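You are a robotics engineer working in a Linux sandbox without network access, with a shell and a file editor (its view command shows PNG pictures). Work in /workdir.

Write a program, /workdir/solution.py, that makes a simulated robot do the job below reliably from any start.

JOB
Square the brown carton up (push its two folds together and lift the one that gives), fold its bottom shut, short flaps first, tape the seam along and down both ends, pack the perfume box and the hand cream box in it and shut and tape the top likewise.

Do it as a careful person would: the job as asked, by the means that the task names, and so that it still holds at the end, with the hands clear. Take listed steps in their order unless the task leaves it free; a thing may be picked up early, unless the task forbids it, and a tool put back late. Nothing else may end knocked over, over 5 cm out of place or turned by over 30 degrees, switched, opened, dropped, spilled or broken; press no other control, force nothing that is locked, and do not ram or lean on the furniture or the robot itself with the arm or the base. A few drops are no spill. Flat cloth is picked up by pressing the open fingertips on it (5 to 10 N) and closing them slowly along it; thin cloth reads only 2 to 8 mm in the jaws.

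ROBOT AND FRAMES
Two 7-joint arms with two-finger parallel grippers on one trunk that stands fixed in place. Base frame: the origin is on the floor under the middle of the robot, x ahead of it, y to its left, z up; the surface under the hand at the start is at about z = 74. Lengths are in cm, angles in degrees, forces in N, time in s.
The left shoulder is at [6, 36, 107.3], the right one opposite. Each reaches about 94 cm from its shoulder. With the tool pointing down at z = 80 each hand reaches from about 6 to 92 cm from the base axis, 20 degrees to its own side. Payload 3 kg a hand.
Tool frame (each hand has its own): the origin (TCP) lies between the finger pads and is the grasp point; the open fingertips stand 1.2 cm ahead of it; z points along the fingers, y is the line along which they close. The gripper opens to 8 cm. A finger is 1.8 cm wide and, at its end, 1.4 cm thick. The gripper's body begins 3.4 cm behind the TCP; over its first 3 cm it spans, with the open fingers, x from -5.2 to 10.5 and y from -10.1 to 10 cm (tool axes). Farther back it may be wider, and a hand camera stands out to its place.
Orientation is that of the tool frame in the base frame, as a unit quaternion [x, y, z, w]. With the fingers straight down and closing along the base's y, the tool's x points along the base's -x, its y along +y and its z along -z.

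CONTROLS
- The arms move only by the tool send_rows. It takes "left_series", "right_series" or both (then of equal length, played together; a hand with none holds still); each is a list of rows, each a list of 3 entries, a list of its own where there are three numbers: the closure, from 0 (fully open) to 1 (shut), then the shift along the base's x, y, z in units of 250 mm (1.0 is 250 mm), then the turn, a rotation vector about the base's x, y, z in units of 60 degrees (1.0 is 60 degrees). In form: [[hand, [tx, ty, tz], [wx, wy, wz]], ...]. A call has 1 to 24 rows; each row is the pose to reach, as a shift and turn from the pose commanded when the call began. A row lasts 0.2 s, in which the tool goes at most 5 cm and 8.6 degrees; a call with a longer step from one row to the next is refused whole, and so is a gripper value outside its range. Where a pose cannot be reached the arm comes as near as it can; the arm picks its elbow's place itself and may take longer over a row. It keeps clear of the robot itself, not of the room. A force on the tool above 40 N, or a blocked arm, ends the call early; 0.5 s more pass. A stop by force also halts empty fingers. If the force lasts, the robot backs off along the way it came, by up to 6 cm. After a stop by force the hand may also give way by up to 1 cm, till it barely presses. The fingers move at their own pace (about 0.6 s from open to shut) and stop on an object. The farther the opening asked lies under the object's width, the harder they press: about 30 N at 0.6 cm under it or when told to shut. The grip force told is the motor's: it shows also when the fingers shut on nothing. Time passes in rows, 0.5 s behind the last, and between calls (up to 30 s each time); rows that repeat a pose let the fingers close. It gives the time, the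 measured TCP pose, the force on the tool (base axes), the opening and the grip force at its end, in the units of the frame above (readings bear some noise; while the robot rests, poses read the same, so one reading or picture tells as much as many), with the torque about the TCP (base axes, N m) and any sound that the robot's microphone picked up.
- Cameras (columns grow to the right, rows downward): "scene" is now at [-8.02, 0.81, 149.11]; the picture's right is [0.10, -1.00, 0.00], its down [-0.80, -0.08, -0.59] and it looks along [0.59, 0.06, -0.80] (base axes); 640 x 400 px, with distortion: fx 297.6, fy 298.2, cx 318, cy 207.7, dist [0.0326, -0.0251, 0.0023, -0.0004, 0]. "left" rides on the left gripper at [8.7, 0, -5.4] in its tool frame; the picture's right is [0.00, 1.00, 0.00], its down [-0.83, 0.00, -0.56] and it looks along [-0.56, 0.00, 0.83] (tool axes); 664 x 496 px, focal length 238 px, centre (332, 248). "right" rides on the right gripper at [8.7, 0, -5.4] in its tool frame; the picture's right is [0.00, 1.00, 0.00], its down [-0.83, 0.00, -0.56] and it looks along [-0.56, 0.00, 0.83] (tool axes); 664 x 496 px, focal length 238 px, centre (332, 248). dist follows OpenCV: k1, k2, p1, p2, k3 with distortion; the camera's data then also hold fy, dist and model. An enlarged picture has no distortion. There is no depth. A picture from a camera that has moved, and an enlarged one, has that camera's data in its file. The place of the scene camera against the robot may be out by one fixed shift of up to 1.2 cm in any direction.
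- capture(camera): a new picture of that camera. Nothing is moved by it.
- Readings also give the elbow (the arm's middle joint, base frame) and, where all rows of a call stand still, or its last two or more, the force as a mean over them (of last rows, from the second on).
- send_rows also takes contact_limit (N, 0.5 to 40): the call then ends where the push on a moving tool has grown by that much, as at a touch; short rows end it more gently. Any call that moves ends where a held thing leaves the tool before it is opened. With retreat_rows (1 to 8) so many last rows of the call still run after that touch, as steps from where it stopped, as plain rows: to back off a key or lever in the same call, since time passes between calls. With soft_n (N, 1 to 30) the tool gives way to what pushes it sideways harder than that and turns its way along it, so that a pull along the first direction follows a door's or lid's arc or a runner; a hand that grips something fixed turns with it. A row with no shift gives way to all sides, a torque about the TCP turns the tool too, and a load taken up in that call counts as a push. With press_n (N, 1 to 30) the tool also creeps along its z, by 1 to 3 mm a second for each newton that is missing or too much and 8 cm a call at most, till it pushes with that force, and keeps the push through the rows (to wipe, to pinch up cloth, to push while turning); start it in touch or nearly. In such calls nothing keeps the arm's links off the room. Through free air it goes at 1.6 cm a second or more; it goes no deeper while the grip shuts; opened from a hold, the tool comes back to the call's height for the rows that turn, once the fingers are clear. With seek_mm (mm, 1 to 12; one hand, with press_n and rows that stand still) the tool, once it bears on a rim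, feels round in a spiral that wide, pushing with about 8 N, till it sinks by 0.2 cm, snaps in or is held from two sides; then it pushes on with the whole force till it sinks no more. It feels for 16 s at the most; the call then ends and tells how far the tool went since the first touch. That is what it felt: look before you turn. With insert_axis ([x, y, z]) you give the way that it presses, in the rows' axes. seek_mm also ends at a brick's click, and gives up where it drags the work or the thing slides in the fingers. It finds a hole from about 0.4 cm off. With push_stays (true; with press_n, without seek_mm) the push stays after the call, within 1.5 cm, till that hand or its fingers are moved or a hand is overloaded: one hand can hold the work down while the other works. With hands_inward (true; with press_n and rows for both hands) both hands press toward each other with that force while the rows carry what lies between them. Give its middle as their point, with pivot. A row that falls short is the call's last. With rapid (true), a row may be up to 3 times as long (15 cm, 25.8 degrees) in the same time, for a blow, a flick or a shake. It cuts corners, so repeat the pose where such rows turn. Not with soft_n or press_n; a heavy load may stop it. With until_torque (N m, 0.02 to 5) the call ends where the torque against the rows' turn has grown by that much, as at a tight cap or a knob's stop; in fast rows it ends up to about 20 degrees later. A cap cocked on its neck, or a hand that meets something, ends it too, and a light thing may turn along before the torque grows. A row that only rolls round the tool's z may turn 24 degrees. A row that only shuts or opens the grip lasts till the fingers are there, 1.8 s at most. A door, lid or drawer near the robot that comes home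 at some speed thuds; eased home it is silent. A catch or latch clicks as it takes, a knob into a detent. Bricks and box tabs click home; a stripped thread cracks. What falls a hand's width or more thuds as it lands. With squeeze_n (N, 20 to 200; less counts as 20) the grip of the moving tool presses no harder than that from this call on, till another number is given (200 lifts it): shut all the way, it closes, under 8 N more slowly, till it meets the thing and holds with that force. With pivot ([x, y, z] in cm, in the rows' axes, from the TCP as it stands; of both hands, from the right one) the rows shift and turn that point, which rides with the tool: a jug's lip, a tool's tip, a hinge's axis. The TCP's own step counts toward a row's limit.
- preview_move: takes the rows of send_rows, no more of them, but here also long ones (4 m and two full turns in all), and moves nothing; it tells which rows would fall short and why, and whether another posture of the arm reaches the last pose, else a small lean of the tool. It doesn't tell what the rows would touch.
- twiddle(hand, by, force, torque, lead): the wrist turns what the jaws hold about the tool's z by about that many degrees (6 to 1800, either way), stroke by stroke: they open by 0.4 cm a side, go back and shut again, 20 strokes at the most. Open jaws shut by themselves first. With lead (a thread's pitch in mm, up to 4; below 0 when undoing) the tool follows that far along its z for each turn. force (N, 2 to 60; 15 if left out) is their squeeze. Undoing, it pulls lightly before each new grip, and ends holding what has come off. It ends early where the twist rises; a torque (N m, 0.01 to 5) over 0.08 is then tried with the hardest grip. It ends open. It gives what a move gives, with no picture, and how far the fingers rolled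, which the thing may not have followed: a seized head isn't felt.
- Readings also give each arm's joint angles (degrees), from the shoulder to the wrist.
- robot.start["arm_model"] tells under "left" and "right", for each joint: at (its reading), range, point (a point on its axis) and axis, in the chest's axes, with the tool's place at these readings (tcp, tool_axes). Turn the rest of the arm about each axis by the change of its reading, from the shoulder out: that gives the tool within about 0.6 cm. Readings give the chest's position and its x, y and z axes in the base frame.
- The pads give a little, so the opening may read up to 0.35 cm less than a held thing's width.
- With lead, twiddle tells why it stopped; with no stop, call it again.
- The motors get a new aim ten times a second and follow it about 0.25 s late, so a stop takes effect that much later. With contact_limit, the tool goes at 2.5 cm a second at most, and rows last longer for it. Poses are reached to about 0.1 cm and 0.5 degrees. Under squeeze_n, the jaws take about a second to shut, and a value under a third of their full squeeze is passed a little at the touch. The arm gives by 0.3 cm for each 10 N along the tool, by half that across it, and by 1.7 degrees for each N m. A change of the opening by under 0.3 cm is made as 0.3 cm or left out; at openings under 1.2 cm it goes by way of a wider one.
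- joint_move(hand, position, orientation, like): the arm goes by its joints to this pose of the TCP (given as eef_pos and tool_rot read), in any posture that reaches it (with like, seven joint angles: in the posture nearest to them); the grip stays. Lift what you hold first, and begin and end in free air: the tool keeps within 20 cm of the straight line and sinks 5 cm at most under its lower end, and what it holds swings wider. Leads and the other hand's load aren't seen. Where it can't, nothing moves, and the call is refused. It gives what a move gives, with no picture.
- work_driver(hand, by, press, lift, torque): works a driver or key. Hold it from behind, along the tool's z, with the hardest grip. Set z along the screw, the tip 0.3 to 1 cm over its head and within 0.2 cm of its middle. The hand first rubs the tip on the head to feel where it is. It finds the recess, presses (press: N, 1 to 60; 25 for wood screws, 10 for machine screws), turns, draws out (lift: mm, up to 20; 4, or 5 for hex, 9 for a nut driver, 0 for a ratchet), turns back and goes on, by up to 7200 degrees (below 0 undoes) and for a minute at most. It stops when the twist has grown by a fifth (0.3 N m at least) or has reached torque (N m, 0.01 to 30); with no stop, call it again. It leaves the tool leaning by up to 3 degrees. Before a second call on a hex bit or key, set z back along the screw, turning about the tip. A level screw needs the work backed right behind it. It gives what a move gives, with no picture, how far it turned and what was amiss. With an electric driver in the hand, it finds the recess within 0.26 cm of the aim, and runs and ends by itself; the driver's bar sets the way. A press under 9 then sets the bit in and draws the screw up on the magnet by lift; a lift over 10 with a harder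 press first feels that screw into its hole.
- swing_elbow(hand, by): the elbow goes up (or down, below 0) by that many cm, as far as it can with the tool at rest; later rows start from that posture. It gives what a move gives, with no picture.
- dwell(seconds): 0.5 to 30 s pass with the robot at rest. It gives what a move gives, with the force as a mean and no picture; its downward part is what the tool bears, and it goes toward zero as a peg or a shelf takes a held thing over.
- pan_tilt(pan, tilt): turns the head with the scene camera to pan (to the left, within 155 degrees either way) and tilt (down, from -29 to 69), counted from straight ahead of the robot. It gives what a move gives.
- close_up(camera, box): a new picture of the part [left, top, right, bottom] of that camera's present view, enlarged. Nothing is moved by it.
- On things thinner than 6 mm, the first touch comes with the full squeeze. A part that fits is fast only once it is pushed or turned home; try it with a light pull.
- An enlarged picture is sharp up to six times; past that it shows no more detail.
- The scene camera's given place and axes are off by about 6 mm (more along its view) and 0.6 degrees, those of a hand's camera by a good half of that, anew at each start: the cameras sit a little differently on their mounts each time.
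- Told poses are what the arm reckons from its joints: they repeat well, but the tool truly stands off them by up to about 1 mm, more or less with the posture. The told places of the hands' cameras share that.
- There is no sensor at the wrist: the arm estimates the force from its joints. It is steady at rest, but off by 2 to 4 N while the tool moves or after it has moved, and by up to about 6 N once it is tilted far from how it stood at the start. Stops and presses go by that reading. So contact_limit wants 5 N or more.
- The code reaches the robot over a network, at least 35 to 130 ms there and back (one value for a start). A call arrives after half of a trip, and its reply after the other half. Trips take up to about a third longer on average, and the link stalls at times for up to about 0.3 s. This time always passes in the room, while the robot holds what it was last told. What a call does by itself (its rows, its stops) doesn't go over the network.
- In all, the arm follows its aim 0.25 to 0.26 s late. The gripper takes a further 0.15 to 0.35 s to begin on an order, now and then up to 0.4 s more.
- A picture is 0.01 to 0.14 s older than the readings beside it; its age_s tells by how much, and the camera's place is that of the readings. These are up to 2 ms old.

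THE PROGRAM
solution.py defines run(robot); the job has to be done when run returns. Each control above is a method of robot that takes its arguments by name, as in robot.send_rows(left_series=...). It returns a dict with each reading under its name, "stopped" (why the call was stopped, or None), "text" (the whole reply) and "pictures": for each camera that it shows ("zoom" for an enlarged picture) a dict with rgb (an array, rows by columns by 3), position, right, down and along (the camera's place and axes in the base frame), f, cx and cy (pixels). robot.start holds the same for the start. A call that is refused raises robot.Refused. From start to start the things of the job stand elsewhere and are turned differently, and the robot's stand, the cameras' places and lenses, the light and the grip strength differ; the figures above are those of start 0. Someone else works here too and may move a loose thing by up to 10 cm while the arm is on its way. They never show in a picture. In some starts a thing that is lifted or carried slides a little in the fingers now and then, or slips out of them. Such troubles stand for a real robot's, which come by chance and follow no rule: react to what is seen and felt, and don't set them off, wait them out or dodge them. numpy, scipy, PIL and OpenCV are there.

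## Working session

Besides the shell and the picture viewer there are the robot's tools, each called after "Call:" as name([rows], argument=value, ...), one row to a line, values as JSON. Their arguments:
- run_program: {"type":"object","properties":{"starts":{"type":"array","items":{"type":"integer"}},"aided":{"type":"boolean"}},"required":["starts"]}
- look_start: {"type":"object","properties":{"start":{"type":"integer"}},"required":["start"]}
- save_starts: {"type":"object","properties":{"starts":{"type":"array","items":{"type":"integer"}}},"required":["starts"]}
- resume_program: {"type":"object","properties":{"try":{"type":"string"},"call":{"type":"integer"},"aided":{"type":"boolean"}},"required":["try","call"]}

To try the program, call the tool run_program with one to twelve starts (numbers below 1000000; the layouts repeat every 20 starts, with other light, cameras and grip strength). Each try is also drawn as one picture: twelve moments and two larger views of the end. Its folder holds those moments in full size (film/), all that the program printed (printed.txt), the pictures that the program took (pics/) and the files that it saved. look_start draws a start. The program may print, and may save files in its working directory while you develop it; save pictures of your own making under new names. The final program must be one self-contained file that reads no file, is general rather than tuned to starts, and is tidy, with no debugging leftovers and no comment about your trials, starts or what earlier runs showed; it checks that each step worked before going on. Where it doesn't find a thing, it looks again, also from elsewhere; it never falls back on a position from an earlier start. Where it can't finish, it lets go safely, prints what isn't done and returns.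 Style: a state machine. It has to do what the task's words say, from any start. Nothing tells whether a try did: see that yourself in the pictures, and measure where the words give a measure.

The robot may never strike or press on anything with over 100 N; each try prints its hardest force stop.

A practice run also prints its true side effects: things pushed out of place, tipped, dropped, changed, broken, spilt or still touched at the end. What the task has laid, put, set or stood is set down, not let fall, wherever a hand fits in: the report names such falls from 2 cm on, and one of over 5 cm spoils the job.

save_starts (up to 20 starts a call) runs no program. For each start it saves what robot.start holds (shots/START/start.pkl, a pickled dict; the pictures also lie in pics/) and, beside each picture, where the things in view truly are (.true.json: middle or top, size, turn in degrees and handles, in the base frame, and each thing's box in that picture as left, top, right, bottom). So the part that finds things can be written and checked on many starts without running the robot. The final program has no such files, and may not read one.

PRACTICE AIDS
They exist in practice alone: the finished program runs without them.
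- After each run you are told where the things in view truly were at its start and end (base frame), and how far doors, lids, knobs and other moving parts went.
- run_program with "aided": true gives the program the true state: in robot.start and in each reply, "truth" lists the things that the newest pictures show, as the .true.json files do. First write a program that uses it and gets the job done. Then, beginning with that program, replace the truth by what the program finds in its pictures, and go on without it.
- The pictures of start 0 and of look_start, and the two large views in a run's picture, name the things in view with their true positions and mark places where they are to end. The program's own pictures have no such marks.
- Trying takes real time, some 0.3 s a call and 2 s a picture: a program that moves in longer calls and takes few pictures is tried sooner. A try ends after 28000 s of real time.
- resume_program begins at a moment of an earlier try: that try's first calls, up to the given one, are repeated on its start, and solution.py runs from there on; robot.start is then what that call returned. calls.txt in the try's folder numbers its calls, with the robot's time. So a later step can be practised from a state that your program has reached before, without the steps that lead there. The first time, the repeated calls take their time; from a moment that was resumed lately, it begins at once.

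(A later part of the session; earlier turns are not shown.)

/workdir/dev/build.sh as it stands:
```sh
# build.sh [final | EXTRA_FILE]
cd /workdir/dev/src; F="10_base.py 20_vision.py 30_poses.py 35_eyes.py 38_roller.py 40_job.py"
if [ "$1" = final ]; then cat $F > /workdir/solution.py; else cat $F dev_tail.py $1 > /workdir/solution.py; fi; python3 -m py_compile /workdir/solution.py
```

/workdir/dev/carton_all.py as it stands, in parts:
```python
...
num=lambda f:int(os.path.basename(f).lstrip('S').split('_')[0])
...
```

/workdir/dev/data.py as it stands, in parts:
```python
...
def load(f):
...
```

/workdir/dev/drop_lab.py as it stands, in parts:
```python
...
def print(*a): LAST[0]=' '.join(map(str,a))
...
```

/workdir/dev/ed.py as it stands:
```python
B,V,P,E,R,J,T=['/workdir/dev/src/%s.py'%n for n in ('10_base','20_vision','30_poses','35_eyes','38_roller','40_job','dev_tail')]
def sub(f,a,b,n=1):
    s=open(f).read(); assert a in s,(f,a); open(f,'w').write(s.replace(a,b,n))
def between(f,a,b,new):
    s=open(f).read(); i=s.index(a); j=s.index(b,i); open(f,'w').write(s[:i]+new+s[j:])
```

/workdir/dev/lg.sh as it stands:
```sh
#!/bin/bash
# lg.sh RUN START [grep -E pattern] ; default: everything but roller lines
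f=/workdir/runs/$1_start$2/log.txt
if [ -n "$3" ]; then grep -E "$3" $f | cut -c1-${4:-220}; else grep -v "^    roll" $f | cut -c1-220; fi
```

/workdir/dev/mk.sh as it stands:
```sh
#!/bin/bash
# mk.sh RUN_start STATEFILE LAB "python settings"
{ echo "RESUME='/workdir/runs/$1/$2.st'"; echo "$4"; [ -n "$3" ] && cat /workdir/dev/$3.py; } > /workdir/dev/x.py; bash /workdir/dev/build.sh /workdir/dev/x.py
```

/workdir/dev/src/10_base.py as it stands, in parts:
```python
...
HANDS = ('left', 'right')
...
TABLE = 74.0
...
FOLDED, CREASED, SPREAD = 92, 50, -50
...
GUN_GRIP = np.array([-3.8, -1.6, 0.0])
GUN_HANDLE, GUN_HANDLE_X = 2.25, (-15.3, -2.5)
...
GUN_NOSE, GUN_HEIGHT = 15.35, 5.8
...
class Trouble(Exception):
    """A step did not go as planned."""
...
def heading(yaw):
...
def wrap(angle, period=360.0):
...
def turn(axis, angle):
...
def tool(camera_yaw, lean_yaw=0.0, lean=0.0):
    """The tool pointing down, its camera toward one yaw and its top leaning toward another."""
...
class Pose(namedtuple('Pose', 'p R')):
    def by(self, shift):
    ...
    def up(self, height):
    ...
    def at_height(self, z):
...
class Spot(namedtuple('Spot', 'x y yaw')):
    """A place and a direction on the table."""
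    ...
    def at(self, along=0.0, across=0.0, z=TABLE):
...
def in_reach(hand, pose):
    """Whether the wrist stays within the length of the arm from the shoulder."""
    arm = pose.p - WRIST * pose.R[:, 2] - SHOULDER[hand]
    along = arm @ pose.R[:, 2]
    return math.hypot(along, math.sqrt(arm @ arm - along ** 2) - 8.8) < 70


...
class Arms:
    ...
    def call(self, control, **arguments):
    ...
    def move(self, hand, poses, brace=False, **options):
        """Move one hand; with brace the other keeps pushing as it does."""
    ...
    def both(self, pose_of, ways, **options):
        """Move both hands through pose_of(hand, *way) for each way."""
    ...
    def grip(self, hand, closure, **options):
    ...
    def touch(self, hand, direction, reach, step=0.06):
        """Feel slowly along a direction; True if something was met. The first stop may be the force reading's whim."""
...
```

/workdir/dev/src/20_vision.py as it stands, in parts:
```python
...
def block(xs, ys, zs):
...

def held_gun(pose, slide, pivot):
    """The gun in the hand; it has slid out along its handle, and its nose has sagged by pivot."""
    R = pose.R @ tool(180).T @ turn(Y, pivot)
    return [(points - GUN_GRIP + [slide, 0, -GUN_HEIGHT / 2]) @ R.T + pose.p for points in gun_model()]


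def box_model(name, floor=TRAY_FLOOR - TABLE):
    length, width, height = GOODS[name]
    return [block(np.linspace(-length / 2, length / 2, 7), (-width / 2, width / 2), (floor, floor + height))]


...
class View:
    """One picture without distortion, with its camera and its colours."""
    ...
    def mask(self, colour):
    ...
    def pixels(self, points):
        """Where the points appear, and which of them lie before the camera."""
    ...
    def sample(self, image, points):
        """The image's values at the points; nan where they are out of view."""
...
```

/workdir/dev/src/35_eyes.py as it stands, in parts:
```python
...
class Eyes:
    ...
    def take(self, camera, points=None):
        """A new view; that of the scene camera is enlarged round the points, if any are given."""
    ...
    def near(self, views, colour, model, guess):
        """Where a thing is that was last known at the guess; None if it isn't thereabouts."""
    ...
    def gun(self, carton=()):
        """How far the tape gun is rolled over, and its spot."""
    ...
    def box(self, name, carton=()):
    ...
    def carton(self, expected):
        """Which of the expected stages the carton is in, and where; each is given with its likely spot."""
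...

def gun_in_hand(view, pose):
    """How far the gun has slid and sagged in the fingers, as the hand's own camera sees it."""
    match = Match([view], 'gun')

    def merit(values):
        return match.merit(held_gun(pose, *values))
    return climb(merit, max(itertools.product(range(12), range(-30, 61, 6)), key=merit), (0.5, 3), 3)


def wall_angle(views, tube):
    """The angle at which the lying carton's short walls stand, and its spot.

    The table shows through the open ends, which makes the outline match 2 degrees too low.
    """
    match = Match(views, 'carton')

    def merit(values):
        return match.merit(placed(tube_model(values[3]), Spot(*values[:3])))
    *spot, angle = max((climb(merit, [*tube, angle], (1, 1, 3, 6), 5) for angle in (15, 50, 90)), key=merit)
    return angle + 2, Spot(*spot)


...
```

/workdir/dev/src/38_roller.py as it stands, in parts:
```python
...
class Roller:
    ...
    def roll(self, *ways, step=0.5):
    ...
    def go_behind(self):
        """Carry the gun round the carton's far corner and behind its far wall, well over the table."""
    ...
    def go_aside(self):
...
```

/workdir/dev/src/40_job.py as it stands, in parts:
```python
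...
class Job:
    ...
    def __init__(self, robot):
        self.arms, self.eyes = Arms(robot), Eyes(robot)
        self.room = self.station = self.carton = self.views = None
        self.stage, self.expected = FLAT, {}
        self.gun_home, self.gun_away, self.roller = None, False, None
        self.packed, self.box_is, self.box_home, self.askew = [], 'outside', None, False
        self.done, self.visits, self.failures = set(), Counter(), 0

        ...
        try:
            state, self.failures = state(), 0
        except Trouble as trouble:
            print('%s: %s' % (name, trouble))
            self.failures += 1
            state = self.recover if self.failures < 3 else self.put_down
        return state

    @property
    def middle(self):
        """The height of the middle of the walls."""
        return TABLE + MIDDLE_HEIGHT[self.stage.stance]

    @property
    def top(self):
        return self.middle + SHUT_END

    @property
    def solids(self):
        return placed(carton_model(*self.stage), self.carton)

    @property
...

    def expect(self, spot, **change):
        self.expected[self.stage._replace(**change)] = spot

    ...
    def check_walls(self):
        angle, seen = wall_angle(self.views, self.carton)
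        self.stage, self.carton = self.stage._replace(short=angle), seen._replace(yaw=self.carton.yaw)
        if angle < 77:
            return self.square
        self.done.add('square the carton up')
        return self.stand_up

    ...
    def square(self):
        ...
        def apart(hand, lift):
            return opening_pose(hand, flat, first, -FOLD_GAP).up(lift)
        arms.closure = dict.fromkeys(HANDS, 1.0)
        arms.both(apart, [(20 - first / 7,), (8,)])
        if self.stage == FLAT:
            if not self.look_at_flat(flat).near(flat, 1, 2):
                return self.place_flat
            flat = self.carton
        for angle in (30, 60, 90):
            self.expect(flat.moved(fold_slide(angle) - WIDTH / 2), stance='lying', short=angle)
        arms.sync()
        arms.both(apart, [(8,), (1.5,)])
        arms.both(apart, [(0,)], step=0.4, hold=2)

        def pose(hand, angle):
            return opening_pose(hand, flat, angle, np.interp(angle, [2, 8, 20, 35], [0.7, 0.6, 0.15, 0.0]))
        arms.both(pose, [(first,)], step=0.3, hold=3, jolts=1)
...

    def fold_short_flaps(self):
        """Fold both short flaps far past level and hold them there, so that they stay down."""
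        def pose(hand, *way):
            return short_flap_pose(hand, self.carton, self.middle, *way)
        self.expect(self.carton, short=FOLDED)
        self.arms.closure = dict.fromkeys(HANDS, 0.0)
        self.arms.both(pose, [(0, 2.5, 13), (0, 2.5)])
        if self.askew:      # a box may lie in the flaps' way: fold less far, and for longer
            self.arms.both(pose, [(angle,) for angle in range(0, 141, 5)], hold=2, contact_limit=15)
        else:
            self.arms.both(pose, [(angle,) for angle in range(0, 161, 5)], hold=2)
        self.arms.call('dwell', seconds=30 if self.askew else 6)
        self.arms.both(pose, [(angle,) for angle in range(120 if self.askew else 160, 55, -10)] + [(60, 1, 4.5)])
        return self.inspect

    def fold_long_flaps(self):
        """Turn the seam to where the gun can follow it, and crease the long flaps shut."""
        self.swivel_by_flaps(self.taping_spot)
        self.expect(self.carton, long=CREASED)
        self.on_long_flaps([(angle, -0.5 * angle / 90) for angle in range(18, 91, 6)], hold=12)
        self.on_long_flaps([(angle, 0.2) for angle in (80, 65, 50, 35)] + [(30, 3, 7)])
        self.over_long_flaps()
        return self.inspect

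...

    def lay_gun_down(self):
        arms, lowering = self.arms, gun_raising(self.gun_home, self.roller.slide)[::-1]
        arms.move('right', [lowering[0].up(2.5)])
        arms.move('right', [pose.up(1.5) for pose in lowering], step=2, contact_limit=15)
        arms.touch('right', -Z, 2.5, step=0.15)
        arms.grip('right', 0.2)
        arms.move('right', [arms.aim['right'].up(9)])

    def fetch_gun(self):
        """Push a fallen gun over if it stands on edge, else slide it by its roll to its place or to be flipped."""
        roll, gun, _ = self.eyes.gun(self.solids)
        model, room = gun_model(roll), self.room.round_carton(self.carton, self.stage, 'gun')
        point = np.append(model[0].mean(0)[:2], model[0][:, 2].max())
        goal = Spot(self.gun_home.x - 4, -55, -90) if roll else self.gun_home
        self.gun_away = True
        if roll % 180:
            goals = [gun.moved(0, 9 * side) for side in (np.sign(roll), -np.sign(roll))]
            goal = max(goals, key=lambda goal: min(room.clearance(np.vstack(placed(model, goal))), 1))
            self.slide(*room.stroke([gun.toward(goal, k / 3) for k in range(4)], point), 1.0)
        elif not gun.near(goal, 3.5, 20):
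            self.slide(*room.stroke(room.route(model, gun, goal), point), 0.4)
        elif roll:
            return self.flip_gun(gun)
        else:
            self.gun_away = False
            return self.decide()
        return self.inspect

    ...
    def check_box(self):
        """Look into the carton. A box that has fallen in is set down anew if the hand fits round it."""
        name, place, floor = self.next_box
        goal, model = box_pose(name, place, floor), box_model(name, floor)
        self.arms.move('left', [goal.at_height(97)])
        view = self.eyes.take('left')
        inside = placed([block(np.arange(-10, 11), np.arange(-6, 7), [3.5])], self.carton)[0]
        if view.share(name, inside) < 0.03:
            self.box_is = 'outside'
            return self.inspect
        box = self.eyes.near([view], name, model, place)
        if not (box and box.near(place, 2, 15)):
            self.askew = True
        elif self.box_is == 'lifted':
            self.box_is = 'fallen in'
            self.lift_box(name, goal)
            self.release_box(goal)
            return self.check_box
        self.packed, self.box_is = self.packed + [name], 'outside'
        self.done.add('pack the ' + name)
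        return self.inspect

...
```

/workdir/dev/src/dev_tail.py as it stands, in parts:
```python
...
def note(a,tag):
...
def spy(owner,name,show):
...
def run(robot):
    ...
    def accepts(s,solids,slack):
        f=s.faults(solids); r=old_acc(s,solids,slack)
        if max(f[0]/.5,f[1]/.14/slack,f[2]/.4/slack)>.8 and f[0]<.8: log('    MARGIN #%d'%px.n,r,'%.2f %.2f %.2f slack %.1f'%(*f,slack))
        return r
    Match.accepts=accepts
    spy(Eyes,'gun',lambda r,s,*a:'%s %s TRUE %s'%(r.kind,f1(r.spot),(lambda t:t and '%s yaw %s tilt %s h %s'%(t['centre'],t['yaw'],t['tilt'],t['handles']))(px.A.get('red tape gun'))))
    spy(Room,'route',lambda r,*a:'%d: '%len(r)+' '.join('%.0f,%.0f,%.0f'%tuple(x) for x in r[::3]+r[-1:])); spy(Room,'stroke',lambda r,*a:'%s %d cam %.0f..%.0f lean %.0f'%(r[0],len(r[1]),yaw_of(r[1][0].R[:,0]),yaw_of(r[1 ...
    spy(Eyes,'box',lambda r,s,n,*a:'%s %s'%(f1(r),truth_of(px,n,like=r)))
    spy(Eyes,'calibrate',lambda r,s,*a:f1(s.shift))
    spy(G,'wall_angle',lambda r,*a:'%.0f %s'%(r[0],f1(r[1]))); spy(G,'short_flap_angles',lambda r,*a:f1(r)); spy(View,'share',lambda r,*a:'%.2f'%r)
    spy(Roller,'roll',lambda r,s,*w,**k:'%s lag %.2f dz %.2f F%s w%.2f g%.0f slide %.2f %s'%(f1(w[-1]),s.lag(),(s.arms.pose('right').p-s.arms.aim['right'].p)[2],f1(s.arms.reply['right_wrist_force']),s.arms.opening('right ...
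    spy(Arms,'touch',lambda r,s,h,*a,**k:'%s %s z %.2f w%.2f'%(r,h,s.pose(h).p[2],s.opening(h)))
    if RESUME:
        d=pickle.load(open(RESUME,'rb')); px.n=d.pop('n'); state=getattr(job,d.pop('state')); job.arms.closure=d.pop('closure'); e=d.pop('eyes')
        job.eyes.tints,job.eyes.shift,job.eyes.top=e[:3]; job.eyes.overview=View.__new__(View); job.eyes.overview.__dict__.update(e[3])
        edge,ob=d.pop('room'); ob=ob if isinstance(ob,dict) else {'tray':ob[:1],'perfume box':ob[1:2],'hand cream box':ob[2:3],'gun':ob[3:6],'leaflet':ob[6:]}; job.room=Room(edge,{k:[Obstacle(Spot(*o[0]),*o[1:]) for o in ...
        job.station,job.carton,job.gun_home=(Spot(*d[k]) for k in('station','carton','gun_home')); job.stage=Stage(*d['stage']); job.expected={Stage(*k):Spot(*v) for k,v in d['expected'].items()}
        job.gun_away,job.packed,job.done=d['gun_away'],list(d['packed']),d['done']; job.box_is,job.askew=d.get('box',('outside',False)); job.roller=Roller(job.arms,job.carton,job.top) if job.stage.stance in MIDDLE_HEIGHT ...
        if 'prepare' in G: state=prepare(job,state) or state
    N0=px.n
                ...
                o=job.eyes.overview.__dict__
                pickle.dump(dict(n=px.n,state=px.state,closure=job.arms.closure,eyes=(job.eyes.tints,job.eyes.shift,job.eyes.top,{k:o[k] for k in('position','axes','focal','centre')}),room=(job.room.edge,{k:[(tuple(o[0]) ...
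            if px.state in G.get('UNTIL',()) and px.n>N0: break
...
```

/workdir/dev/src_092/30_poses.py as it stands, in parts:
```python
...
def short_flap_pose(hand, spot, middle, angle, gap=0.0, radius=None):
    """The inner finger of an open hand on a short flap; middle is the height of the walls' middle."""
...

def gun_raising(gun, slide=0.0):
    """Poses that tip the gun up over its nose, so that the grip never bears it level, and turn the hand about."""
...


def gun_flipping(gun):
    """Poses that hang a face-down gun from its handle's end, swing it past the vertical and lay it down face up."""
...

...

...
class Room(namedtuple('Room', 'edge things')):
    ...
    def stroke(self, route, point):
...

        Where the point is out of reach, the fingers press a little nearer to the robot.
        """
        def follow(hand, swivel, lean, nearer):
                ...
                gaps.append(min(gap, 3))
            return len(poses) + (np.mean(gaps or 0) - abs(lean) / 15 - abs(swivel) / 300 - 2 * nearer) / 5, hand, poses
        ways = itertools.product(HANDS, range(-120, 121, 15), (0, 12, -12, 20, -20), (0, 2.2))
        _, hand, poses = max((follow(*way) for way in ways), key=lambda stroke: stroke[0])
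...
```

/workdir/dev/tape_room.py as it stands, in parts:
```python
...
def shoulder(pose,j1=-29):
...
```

```bash
cd /workdir; grep -h "wall_angle\|short_flap_angles" runs/09[2-6]_start*/log.txt | cut -c1-60 | awk '{print $1,$2,($1=="short_flap_angles"?$3:"")}' | tr '\n' ';'; echo; grep -h "FORCE" runs/09[34]_start*/log.txt | awk '{print $3}' | sort | uniq -c
cat > /tmp/e.py <<'EOF'
exec(open('/workdir/dev/ed.py').read())
between(V,'def held_gun(','def box_model(','')
between(E,'def gun_in_hand(','def wall_angle(','''def gun_slide(view, pose):
    """How far the held gun may have slid; from about 2 cm on, the end of its handle shows to the hand's camera."""
    length = GUN_GRIP[0] - GUN_HANDLE_X[0]
    points = block(np.arange(0, length, 0.25), np.arange(-2, 2.1, 0.5), [-GUN_HANDLE / 2])
    on_handle = view.sample(view.mask('handle'), points @ pose.R.T + pose.p) == 1
    return length - points[on_handle, 0].max(initial=0)


''')
between(P,'def gun_raising(','def gun_flipping(','''def tipped_gun_pose(place, yaw, pitch):
    return Pose(place, turn(Z, yaw) @ turn(Y, pitch) @ tool(180))


def gun_raising(gun):
    """Poses that tip the gun up over its nose, so that the grip never bears it level, and turn the hand about."""
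    poses = []
    for share in np.linspace(0, 1, 21):
        rise, run, _ = heading(90 - 80 * share)
        height = (GUN_NOSE - GUN_GRIP[0]) * rise + GUN_HEIGHT / 2 * run + 0.3 + 3 * share ** 3
        yaw = np.interp(share, [0, 0.7], [wrap(gun.yaw), -90])
        poses.append(tipped_gun_pose(gun.at(*GUN_GRIP[:2], TABLE + height), yaw, 80 * share))
    return poses


def gun_lowering(gun, slide):
    """Poses that stand a gun which has slid in the fingers on its nose, and lower it round that."""
    length, poses = GUN_NOSE - GUN_GRIP[0] + slide, []
    for angle in np.linspace(82, 0, 21):
        run, rise, _ = heading(angle)
        place = gun.at(GUN_NOSE - length * run, GUN_GRIP[1], TABLE + length * rise + GUN_HEIGHT / 2 * run)
        poses.append(tipped_gun_pose(place, gun.yaw, 0.7 * angle))
    return poses


''')
between(J,'    def lay_gun_down(','    def fetch_gun(','''    def lay_gun_down(self):
        """Lay the gun in its place, or on the lay-by if it stands too far out of the hand for that."""
        arms = self.arms
        slide = gun_slide(self.eyes.take('right'), arms.pose('right'))
        way = gun_lowering(self.layby, slide) if slide > 2.8 else gun_raising(self.gun_home)[::-1]
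        start, pose = way[0].up(2.5), arms.aim['right']
        arms.move('right', [pose.at_height(max(pose.p[2], start.p[2])), start])
        arms.move('right', [pose.up(1.5) for pose in way], step=2, contact_limit=15)
        if arms.aim['right'].p[2] > TABLE + 9:
            raise Trouble('the tape gun met the table too soon')
        arms.touch('right', -Z, 2.5, step=0.15)
        arms.grip('right', 0.2)
        arms.move('right', [arms.aim['right'].up(9)])

''')
sub(J,"goal = Spot(self.gun_home.x - 4, -55, -90) if roll else self.gun_home","goal = self.layby if roll else self.gun_home")
sub(J,'''    def expect(self, spot''','''    @property
    def layby(self):
        """Where the gun has room to be swung to its full length."""
        return Spot(self.gun_home.x - 4, -55, -90)

    def expect(self, spot''')
sub(B,'''    """Whether the wrist stays within the length of the arm from the shoulder."""''','''    """Whether the elbow's range lets the wrist be that far from the shoulder."""''')
sub(B,"return math.hypot(along, math.sqrt(arm @ arm - along ** 2) - 8.8) < 70","return 22 < math.hypot(along, math.sqrt(arm @ arm - along ** 2) - 8.8) < 70")
sub(P,"Where the point is out of reach, the fingers press a little nearer to the robot.","Where the point is out of reach, the fingers press a little before or behind it.")
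sub(P,'''            return len(poses) + (np.mean(gaps or 0) - abs(lean) / 15 - abs(swivel) / 300 - 2 * nearer) / 5, hand, poses
        ways = itertools.product(HANDS, range(-120, 121, 15), (0, 12, -12, 20, -20), (0, 2.2))''','''            strain = abs(lean) / 15 + abs(swivel) / 300 + 2 * abs(nearer)
            return len(poses) + (np.mean(gaps or 0) - strain) / 5, hand, poses
        ways = itertools.product(HANDS, range(-120, 121, 15), (0, 12, -12, 20, -20, 28, -28), (0, 2.2, -2.2))''')
sub(J,"if angle < 77:","if angle < 82:")
sub(J,"for angle in (30, 60, 90):","for angle in (12, 35, 60, 90):")
between(J,'    def fold_short_flaps(','    def fold_long_flaps(','''    def fold_short_flaps(self):
        """Fold both short flaps far past level and hold them there, for longer if a box is in their way."""
        arms = self.arms

        def pose(hand, *way):
            return short_flap_pose(hand, self.carton, self.middle, *way)
        self.expect(self.carton, short=FOLDED)
        arms.closure = dict.fromkeys(HANDS, 0.0)
        arms.both(pose, [(0, 2.5, 13), (0, 2.5)])
        met = arms.both(pose, [(angle,) for angle in range(0, 161, 5)], hold=2, contact_limit=15)
        arms.call('dwell', seconds=30 if met else 6)
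        back = [(angle,) for angle in range(150, 55, -10) if pose('left', angle).p[2] > arms.aim['left'].p[2]]
        arms.both(pose, back + [(60, 1, 4.5)])
        return self.inspect

''')
sub(J,"self.packed, self.box_is, self.box_home, self.askew = [], 'outside', None, False","self.packed, self.box_is, self.box_home = [], 'outside', None")
between(J,"        box = self.eyes.near([view], name, model, place)\n","            self.box_is = 'fallen in'",'''        box = self.box_is == 'lifted' and self.eyes.near([view], name, model, place)
        if box and box.near(place, 2.5, 15):
''')
sub(T,"job.box_is,job.askew=d.get('box',('outside',False))","job.box_is=d.get('box',('outside',))[0]")
sub(T,"box=(job.box_is,job.askew)","box=(job.box_is,)")
sub(T,"    spy(Eyes,'calibrate'","    spy(G,'gun_slide',lambda r,*a:'%.2f'%r); spy(Eyes,'calibrate'")
EOF
python3 /tmp/e.py && bash dev/build.sh && cat > dev/t12.py <<'EOF'
exec(open('/workdir/dev/carton_all.py').read())
rd='/workdir/runs/'+sys.argv[1]; tint=pickle.load(open(sorted(glob.glob('/workdir/runs/'+sys.argv[2]+'/S*.st'))[0],'rb'))['eyes'][0]['right']
for f in sorted(glob.glob(rd+'/*_held_right.pkl'),key=num):
    h=load(f); tag,pose=pickle.load(open(rd+'/pose%d.dat'%num(f),'rb')); pose=Pose(*pose); v=View(h['pic'],tint); s=gun_slide(v,pose); t=h['truth'].get('red tape gun'); tr=''
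    if t:
        c=tool(180)@pose.R.T@(np.array(t['centre'])-pose.p)+[0,GUN_GRIP[1],0]; tr='true slide %.1f pivot %.0f'%(math.hypot(c[0],c[2])+GUN_GRIP[0],-math.degrees(math.atan2(c[2],c[0])))
    print(tag,'%.2f'%s,tr)
EOF
python3 dev/t12.py 097_start105 094_start105
python3 - <<'EOF'
exec(open('/workdir/dev/carton_all.py').read())
s=Spot(55,-13,245)
print([ (a,round(short_flap_pose('left',s,86.35,a).p[2],2)) for a in range(50,161,10)])
EOF
ls runs/094_start105/*.st | xargs -n1 basename | tr '\n' ' '
```

```text
wall_angle 94 ;short_flap_angles [96.0 93.0];short_flap_angles [96.0 93.0];wall_angle 89 ;short_flap_angles [94.0 89.0];short_flap_angles [91.0 92.0];wall_angle 94 ;short_flap_angles [92.0 90.0];short_flap_angles [94.0 92.0];wall_angle 91 ;short_flap_angles [91.0 92.0];short_flap_angles [91.0 95.0];wall_angle 90 ;short_flap_angles [91.0 91.0];short_flap_angles [93.0 94.0];wall_angle 93 ;short_flap_angles [96.0 91.0];short_flap_angles [94.0 93.0];wall_angle 95 ;short_flap_angles [95.0 95.0];short_flap_angles [97.0 100.0];wall_angle 92 ;short_flap_angles [97.0 98.0];wall_angle 93 ;short_flap_angles [95.0 92.0];short_flap_angles [94.0 95.0];wall_angle 100 ;short_flap_angles [93.0 93.0];wall_angle 29 ;wall_angle 7 ;wall_angle 6 ;wall_angle 6 ;wall_angle 94 ;short_flap_angles [104.0 102.0];short_flap_angles [106.0 102.0];wall_angle 92 ;short_flap_angles [98.0 96.0];wall_angle 94 ;short_flap_angles [93.0 91.0];short_flap_angles [93.0 95.0];wall_angle 93 ;short_flap_angles [93.0 92.0];short_flap_angles [95.0 92.0];wall_angle 99 ;short_flap_angles [93.0 94.0];short_flap_angles [90.0 83.0];short_flap_angles [87.0 82.0];short_flap_angles [87.0 84.0];short_flap_angles [89.0 84.0];wall_angle 10 ;wall_angle 91 ;
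raised 2.25 true slide -0.0 pivot 0
behind 2.25 true slide -0.0 pivot 1
far 2.25 true slide 0.0 pivot 0
seam 2.25 true slide -0.0 pivot 0
near 2.25 true slide -0.0 pivot 1
aside 2.25 true slide -0.1 pivot 1
slid3 4.25 true slide 4.4 pivot 2
slid3 lifted 4.25 true slide 4.7 pivot 2
slid9 5.75 true slide 10.1 pivot 2
dragged 5.75 true slide 9.8 pivot 2
dragged more 7.25 true slide 9.0 pivot 6
[(50, np.float64(94.04)), (60, np.float64(93.23)), (70, np.float64(92.36)), (80, np.float64(91.59)), (90, np.float64(90.96)), (100, np.float64(90.36)), (110, np.float64(89.79)), (120, np.float64(89.28)), (130, np.float64(88.81)), (140, np.float64(88.36)), (150, np.float64(87.91)), (160, np.float64(87.51))]
S128_return_gun.st S136_recover.st S140_inspect.st S146_fetch_gun.st S150_recover.st S154_inspect.st S160_fetch_gun.st S164_recover.st S168_inspect.st S174_fetch_gun.st S178_recover.st S182_inspect.st S188_fetch_gun.st S192_recover.st S196_inspect.st S202_fetch_gun.st S206_recover.st S210_inspect.st S216_fetch_gun.st S21_place_flat.st S220_recover.st S224_inspect.st S230_fetch_gun.st S234_recover.st S238_inspect.st S244_fetch_gun.st S248_recover.st S252_inspect.st S258_fetch_gun.st S262_recover.st S266_inspect.st S272_fetch_gun.st S276_give_up.st S276_recover.st S283_report.st S30_place_flat.st S30_square.st S45_inspect.st S51_check_walls.st S51_stand_up.st S63_fold_short_flaps.st S68_inspect.st S74_check_short_flaps.st S74_fold_long_flaps.st S82_inspect.st S88_take_gun.st S96_tape.st 
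```

```bash
cd /workdir; cat > dev/t13.py <<'EOF'
exec(open('/workdir/dev/carton_all.py').read())
rd='/workdir/runs/097_start105'; tint=pickle.load(open(sorted(glob.glob('/workdir/runs/094_start105/S*.st'))[0],'rb'))['eyes'][0]['right']
ims=[]
for f in sorted(glob.glob(rd+'/*_held_right.pkl'),key=num)[-5:]:
    h=load(f); tag,pose=pickle.load(open(rd+'/pose%d.dat'%num(f),'rb')); pose=Pose(*pose); v=View(h['pic'],tint)
    if tag not in('slid3 lifted','slid9','dragged more'): continue
    im=h['pic']['rgb'].copy(); m=v.mask('handle'); c,_=cv2.findContours(m.astype(np.uint8),cv2.RETR_LIST,cv2.CHAIN_APPROX_NONE); cv2.drawContours(im,c,-1,(0,255,0),1)
    P=block(np.arange(0,11.5,1),[-2,0,2],[-1.125])@pose.R.T+pose.p
    for p in v.pixels(P)[0]: cv2.circle(im,(int(p[0]),int(p[1])),2,(0,0,255),-1)
    ims.append(im[:,150:520])
cv2.imwrite('/workdir/dev/a.png',np.hstack(ims)[...,::-1])
EOF
python3 dev/t13.py
```

```text
(no output)
```

View /workdir/dev/a.png

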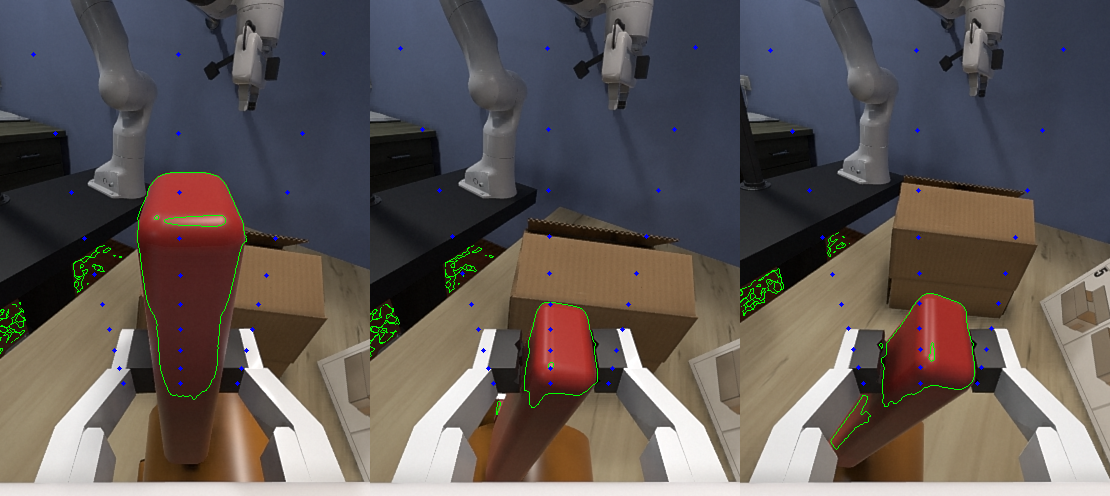

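```bash
cd /workdir; cat > /tmp/e.py <<'EOF'
exec(open('/workdir/dev/ed.py').read())
between(E,"    points = block(np.arange(0, length","\n\n\ndef wall_angle",'''    reach = np.arange(0, length, 0.25)
    on_handle = view.sample(view.mask('handle'), pose.p + np.outer(reach, pose.R[:, 0])) == 1
    return length - reach[np.cumsum(on_handle - 0.5).argmax()]''')
EOF
python3 /tmp/e.py && bash dev/build.sh; python3 dev/t12.py 097_start105 094_start105 | tail -7
cat > dev/slid_lab.py <<'EOF'
def prepare(job,state):
    job.VISITS=dict.fromkeys(['inspect','recover','take_gun','tape','fetch_gun','set_carton','put_down','return_gun'],200)
    arms=job.arms; todo=list(SLIDES); px=job.eyes.robot
    def tape():
        r=job.roller
        if not todo: job.lay_gun_down(); return None
        s=todo.pop(0); job.expect(job.carton,long=90); r.go_behind(); r.roll((r.FAR-1,7,94),(0,7,108),(r.NEAR+2.5,7,125),(r.NEAR+2.5,-5.5,125),step=3); r.go_aside()
        p=r.pose(r.NEAR-4,TABLE+1.2+s-job.top,92).by(16*job.carton.across); arms.move('right',[p.up(3),p]); arms.grip('right',1-2.75/8); arms.grip('right',1.0,squeeze_n=200); note(arms,'SLID %s'%s)
        return job.return_gun
    tape.__name__='tape'; job.tape=tape; job.release_flaps=lambda:None
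    spy(Job,'lay_gun_down',lambda r,s:note(s.arms,'LAID'))
EOF
bash dev/mk.sh 094_start105 S88_take_gun slid_lab "SLIDES=[10,5]; FMIN=10"
```

```text
near 2.00 true slide -0.0 pivot 1
aside 2.00 true slide -0.1 pivot 1
slid3 7.75 true slide 4.4 pivot 2
slid3 lifted 4.50 true slide 4.7 pivot 2
slid9 8.75 true slide 10.1 pivot 2
dragged 8.50 true slide 9.8 pivot 2
dragged more 8.50 true slide 9.0 pivot 6
```

Call:
resume_program(try="094_start105", call=88, aided=true)

```text
start 105: the program ran to its end; ended at 582 s after 173 calls; force stops 0; side effects: none; picture: runs/098_start105/film.png
truly, at the start (base frame, cm): brown carton middle [53.6, -10.5, 74.2], turned -55.0 degrees; perfume box middle [47.8, 19.4, 76.4], turned -108.0 degrees; brown carton inside top [50.1, -13.0, 81.8], turned -55.0 degrees; hand cream box middle [59.4, 16.3, 76.2], turned -103.0 degrees; brown carton back bottom flap middle [55.1, -27.8, 75.1], turned to 0.0 degrees (shut 90.0, open 0.0); brown carton back wall middle [62.2, -22.8, 75.1], turned to 178.0 degrees (shut 90.0, open 0.0); brown carton back top flap middle [69.3, -17.9, 75.1], turned to 0.0 degrees (shut 90.0, open 0.0); brown carton front bottom flap middle [46.5, -15.5, 74.2], turned to 0.0 degrees (shut 90.0, open 0.0); wooden tray middle [53.6, 17.8, 74.6], turned -15.0 degrees; brown carton left bottom flap middle [44.8, -12.4, 74.8], turned to 0.0 degrees (shut 90.0, open 0.0); brown carton left wall middle [51.6, -7.7, 74.8], turned to 2.0 degrees (shut 90.0, open 0.0); brown carton front top flap middle [60.7, -5.6, 74.2], turned to 0.0 degrees (shut 90.0, open 0.0); red tape gun middle [49.8, -49.7, 76.9], turned -18.0 degrees; brown carton left top flap middle [58.3, -2.9, 74.8],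 turned to 0.0 degrees (shut 90.0, open 0.0); carton leaflet middle [91.5, -20.3, 87.3], turned -70.0 degrees
truly, at the end (base frame, cm): brown carton middle [51.4, -3.5, 86.4], turned -155.0 degrees; perfume box middle [47.8, 19.4, 76.4], turned -108.0 degrees; brown carton inside top [54.6, -10.5, 90.6], turned -155.0 degrees; hand cream box middle [59.4, 16.3, 76.2], turned -103.0 degrees; red tape gun middle [49.9, -49.5, 76.9], turned -17.0 degrees; brown carton back wall middle [57.4, -17.7, 86.4], turned to 92.3 degrees (shut 90.0, open 0.0); brown carton right wall middle [44.3, -15.4, 86.4], turned to 87.7 degrees (shut 90.0, open 0.0); brown carton right top flap middle [44.3, -15.3, 78.2], turned to -0.0 degrees (shut 90.0, open 0.0); brown carton right bottom flap middle [47.8, -13.9, 90.5], turned to 95.0 degrees (shut 90.0, open 0.0); brown carton front bottom flap middle [52.6, -6.2, 93.7], turned to 50.2 degrees (shut 90.0, open 0.0); brown carton back bottom flap middle [56.1, -15.0, 93.7], turned to 50.3 degrees (shut 90.0, open 0.0); wooden tray middle [53.6, 17.8, 74.6], turned -15.0 degrees; brown carton left bottom flap middle [61.0, -7.3, 90.7], turned to 92.4 degrees (shut 90.0, open 0.0); brown carton left wall middle [64.5, -5.9, 86.4], turned to 87.7 degrees (shut 90.0, open 0.0); brown carton front top flap middle [51.4, -3.6, 77.8], turned to 0.9 degrees (shut 90.0, open 0.0)
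truly, parts that move: brown carton back bottom flap turns from 90 (shut) to 0 (open) degrees: 0 at the start, 0 to 50.5 on the way, 50.3 at the end; brown carton back wall turns from 90 (shut) to 0 (open) degrees: 178 at the start, 89.9 to 178 on the way, 92.3 at the end; brown carton back top flap turns from 90 (shut) to 0 (open) degrees: 0 at the start, 0 to 0.8 on the way, 0.6 at the end; brown carton front bottom flap turns from 90 (shut) to 0 (open) degrees: 0 at the start, 0 to 50.4 on the way, 50.2 at the end; brown carton left bottom flap turns from 90 (shut) to 0 (open) degrees: 0 at the start, 0 to 92.6 on the way, 92.4 at the end; brown carton left wall turns from 90 (shut) to 0 (open) degrees: 2 at the start, 2 to 90.1 on the way, 87.7 at the end; brown carton front top flap turns from 90 (shut) to 0 (open) degrees: 0 at the start, 0 to 0.9 on the way, 0.9 at the end; brown carton left top flap turns from 90 (shut) to 0 (open) degrees: 0 at the start, 0 to 0 on the way, 0 at the end
return_gun: the gun is not where it should be
return_gun: the gun is not where it should be
take_gun: stopped in row 10 (right hand): the held thing left the tool; the commanded pose is now the measured one
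```

```bash
cd /workdir; bash dev/lg.sh 098 105 "SLID|LAID|gun_slide|FORCE|touch|#.*(thud|stopped)|^    gun |STATE.*(fetch|take)|stroke" 170 | sed -E 's/ l \[.*\| r/ r/; s/ J\[[^]]*\]//g'
cat > dev/t13.py <<'EOF'
exec(open('/workdir/dev/carton_all.py').read())
tint=pickle.load(open(sorted(glob.glob('/workdir/runs/094_start105/S*.st'))[0],'rb'))['eyes'][0]['right']
ims=[]
fs=sorted(glob.glob('/workdir/runs/097_start105/*_held_right.pkl'),key=num)[6:7]+sorted(glob.glob('/workdir/runs/098_start105/*_return_gun_right.pkl'),key=num)[::2]
for f in fs:
    h=load(f); v=View(h['pic'],tint)
    im=h['pic']['rgb'].copy(); m=v.mask('handle'); c,_=cv2.findContours(m.astype(np.uint8),cv2.RETR_LIST,cv2.CHAIN_APPROX_NONE); cv2.drawContours(im,c,-1,(0,255,0),1)
    ims.append(im[:,150:520]); print(np.round((v.chroma-v.tint)[200:400:25,332].T,2))
cv2.imwrite('/workdir/dev/a.png',np.hstack(ims)[...,::-1])
EOF
python3 dev/t13.py
```

```text
STATE #88 t=181 take_gun elbows 0 0
    gun 0 [49.7 -49.6 343.0] TRUE [49.8, -49.7, 76.9] yaw -18.0 tilt 0 h [[40.4, -48.5, 76.9]] (6.0s)
   #102 send_rows ['heard: thud'] None
   SLID 10 r [57.1 -26.7 103.2] e[0.0 -0.0 -0.0] F[-1.9 1.0 0.4] w0.00 g19 J[-28,3
    gun_slide 11.50 (0.0s)
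    touch False right z 75.87 w0.00 (0.0s)
   LAID r [44.2 -39.7 84.8] e[0.0 0.0 -0.1] F[-0.2 -0.1 0.6] w6.42 g0 J[-19,1,14,
STATE #121 t=261 fetch_gun elbows 31 -32
    gun 0 [52.9 -17.7 198.5] TRUE [53.0, -18.3, 76.9] yaw -163.0 tilt 0 h [[61.4, -13.9, 76.9]] (7.0s)
    stroke right 10 cam -130..-15 lean 28 (0.4s)
   FORCE #128 fetch_gun l 2 [-0.7 -1.9 -0.2] r 19 [2.4 5.8 17.7]
   FORCE #129 fetch_gun l 2 [0.0 -2.0 1.1] r 16 [-2.4 3.2 15.6]
STATE #135 t=298 fetch_gun elbows 31 -38
    gun 0 [51.5 -42.1 293.5] TRUE [51.5, -42.4, 76.9] yaw -67.0 tilt 0 h [[46.3, -34.5, 76.9]] (6.7s)
    stroke right 4 cam -130..-80 lean -0 (0.6s)
STATE #148 t=328 fetch_gun elbows 31 -35
    gun 0 [50.1 -49.7 341.8] TRUE [50.1, -49.8, 76.9] yaw -19.0 tilt 0 h [[40.7, -48.4, 76.9]] (6.4s)
STATE #151 t=328 take_gun elbows 0 0
STATE #163 t=359 take_gun elbows 0 0
    gun 0 [50.1 -49.7 341.8] TRUE [50.1, -49.8, 76.9] yaw -19.0 tilt 0 h [[40.7, -48.4, 76.9]] (6.7s)
   SLID 5 r [55.9 -27.2 98.3] e[-0.0 0.1 0.0] F[-1.5 0.7 0.9] w2.88 g24 J[-27,34,1
    gun_slide 8.00 (0.0s)
    touch True right z 76.96 w2.20 (0.0s)
   LAID r [44.2 -43.2 86.0] e[0.0 -0.0 -0.0] F[0.5 -0.3 0.1] w6.41 g0 J[-19,-1,8,1
STATE #196 t=437 fetch_gun elbows 32 -32
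    gun 0 [46.0 -55.0 270.2] TRUE [46.0, -55.1, 76.9] yaw -90.0 tilt 0 h [[44.2, -45.7, 76.9]] (6.6s)
    stroke right 6 cam -130..-57 lean -0 (0.9s)
STATE #209 t=470 fetch_gun elbows 32 -35
    gun 0 [50.1 -49.5 336.8] TRUE [50.2, -49.7, 76.9] yaw -25.0 tilt 0 h [[40.9, -47.4, 76.9]] (6.2s)
STATE #212 t=470 take_gun elbows 0 0
    gun 0 [50.2 -49.6 336.5] TRUE [50.2, -49.7, 76.9] yaw -25.0 tilt 0 h [[40.9, -47.4, 76.9]] (6.3s)
   #220 send_rows [] stopped in row 10 (right hand): the held thing left the tool; the commanded pose is now the measured one
STATE #230 t=505 fetch_gun elbows 32 -32
    gun 0 [46.9 -49.5 288.0] TRUE [46.9, -49.6, 76.9] yaw -73.0 tilt 0 h [[42.4, -41.2, 76.9]] (6.7s)
    stroke right 5 cam -130..-75 lean -0 (0.8s)
STATE #243 t=535 fetch_gun elbows 32 -35
    gun 0 [49.9 -49.6 338.8] TRUE [49.9, -49.7, 76.9] yaw -22.0 tilt 0 h [[40.6, -47.8, 76.9]] (5.9s)
STATE #246 t=535 take_gun elbows 0 0
    gun 0 [49.9 -49.6 339.0] TRUE [49.9, -49.7, 76.9] yaw -22.0 tilt 0 h [[40.6, -47.8, 76.9]] (6.1s)
    gun_slide 2.00 (0.0s)
    touch True right z 77.02 w2.20 (0.0s)
   LAID r [45.7 -50.0 86.0] e[-0.0 0.0 -0.1] F[0.6 0.3 -0.4] w6.43 g0 J[-30,3,10,15
[[ 0.14  0.14  0.13  0.25  0.71  0.7   0.77  0.74]
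 [ 0.13  0.12  0.12  0.19 -0.   -0.02 -0.14 -0.11]]
[[-0.21  0.19  0.14  0.13  0.12  0.2  -0.08 -0.04]
 [-0.49  0.22  0.13  0.13  0.1   0.17 -0.2  -0.15]]
[[-0.2   0.37  0.14  0.14  0.95  0.96  0.97  0.83]
 [-0.49  0.5   0.13  0.12  0.01 -0.02 -0.08 -0.12]]
```

View /workdir/dev/a.png

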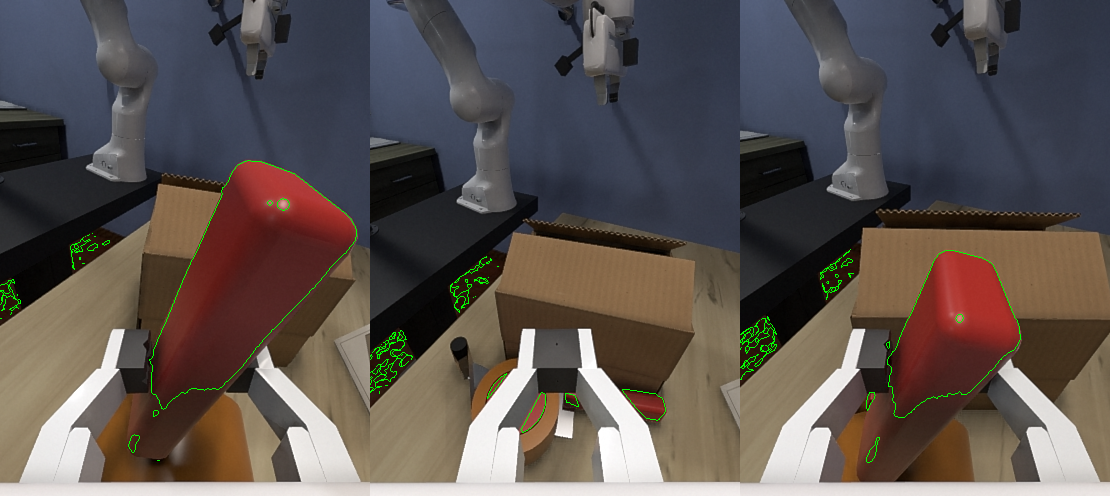

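```bash
cd /workdir; cat > /tmp/e.py <<'EOF'
exec(open('/workdir/dev/ed.py').read())
between(E,"    reach = np.arange(0, length, 0.25)","\n\n\ndef wall_angle",'''    points = block(np.arange(0, length, 0.25), np.arange(-3, 3.1, 0.5), [0])
    labels = cv2.connectedComponents(view.mask('handle').astype(np.uint8))[1]
    labels = np.nan_to_num(view.sample(labels, points @ pose.R.T + pose.p)).astype(int)
    between_jaws = labels[(points[:, 0] < 2) & (np.abs(points[:, 1]) < 1)]
    handle = 1 + np.bincount(between_jaws, minlength=2)[1:].argmax()
    return length - points[labels == handle, 0].max(initial=0)''')
EOF
python3 /tmp/e.py && bash dev/build.sh; python3 dev/t12.py 097_start105 094_start105 | tail -7; bash dev/mk.sh 094_start105 S88_take_gun slid_lab "SLIDES=[1.5,7]; FMIN=10"
```

```text
near 2.00 true slide -0.0 pivot 1
aside 2.00 true slide -0.1 pivot 1
slid3 4.50 true slide 4.4 pivot 2
slid3 lifted 4.50 true slide 4.7 pivot 2
slid9 8.75 true slide 10.1 pivot 2
dragged 8.50 true slide 9.8 pivot 2
dragged more 8.50 true slide 9.0 pivot 6
```

```bash
cd /workdir; sed -i 's/np.arange(-3, 3.1, 0.5), \[0\])/np.arange(-3, 3.1, 0.5), [0.6])/' dev/src/35_eyes.py; bash dev/build.sh; python3 dev/t12.py 097_start105 094_start105 | tail -7 | tr '\n' ';'; rm -rf dev/src_099; cp -r dev/src dev/src_099
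```

```text
near 1.75 true slide -0.0 pivot 1;aside 1.75 true slide -0.1 pivot 1;slid3 4.50 true slide 4.4 pivot 2;slid3 lifted 4.75 true slide 4.7 pivot 2;slid9 9.25 true slide 10.1 pivot 2;dragged 9.25 true slide 9.8 pivot 2;dragged more 9.00 true slide 9.0 pivot 6;
```

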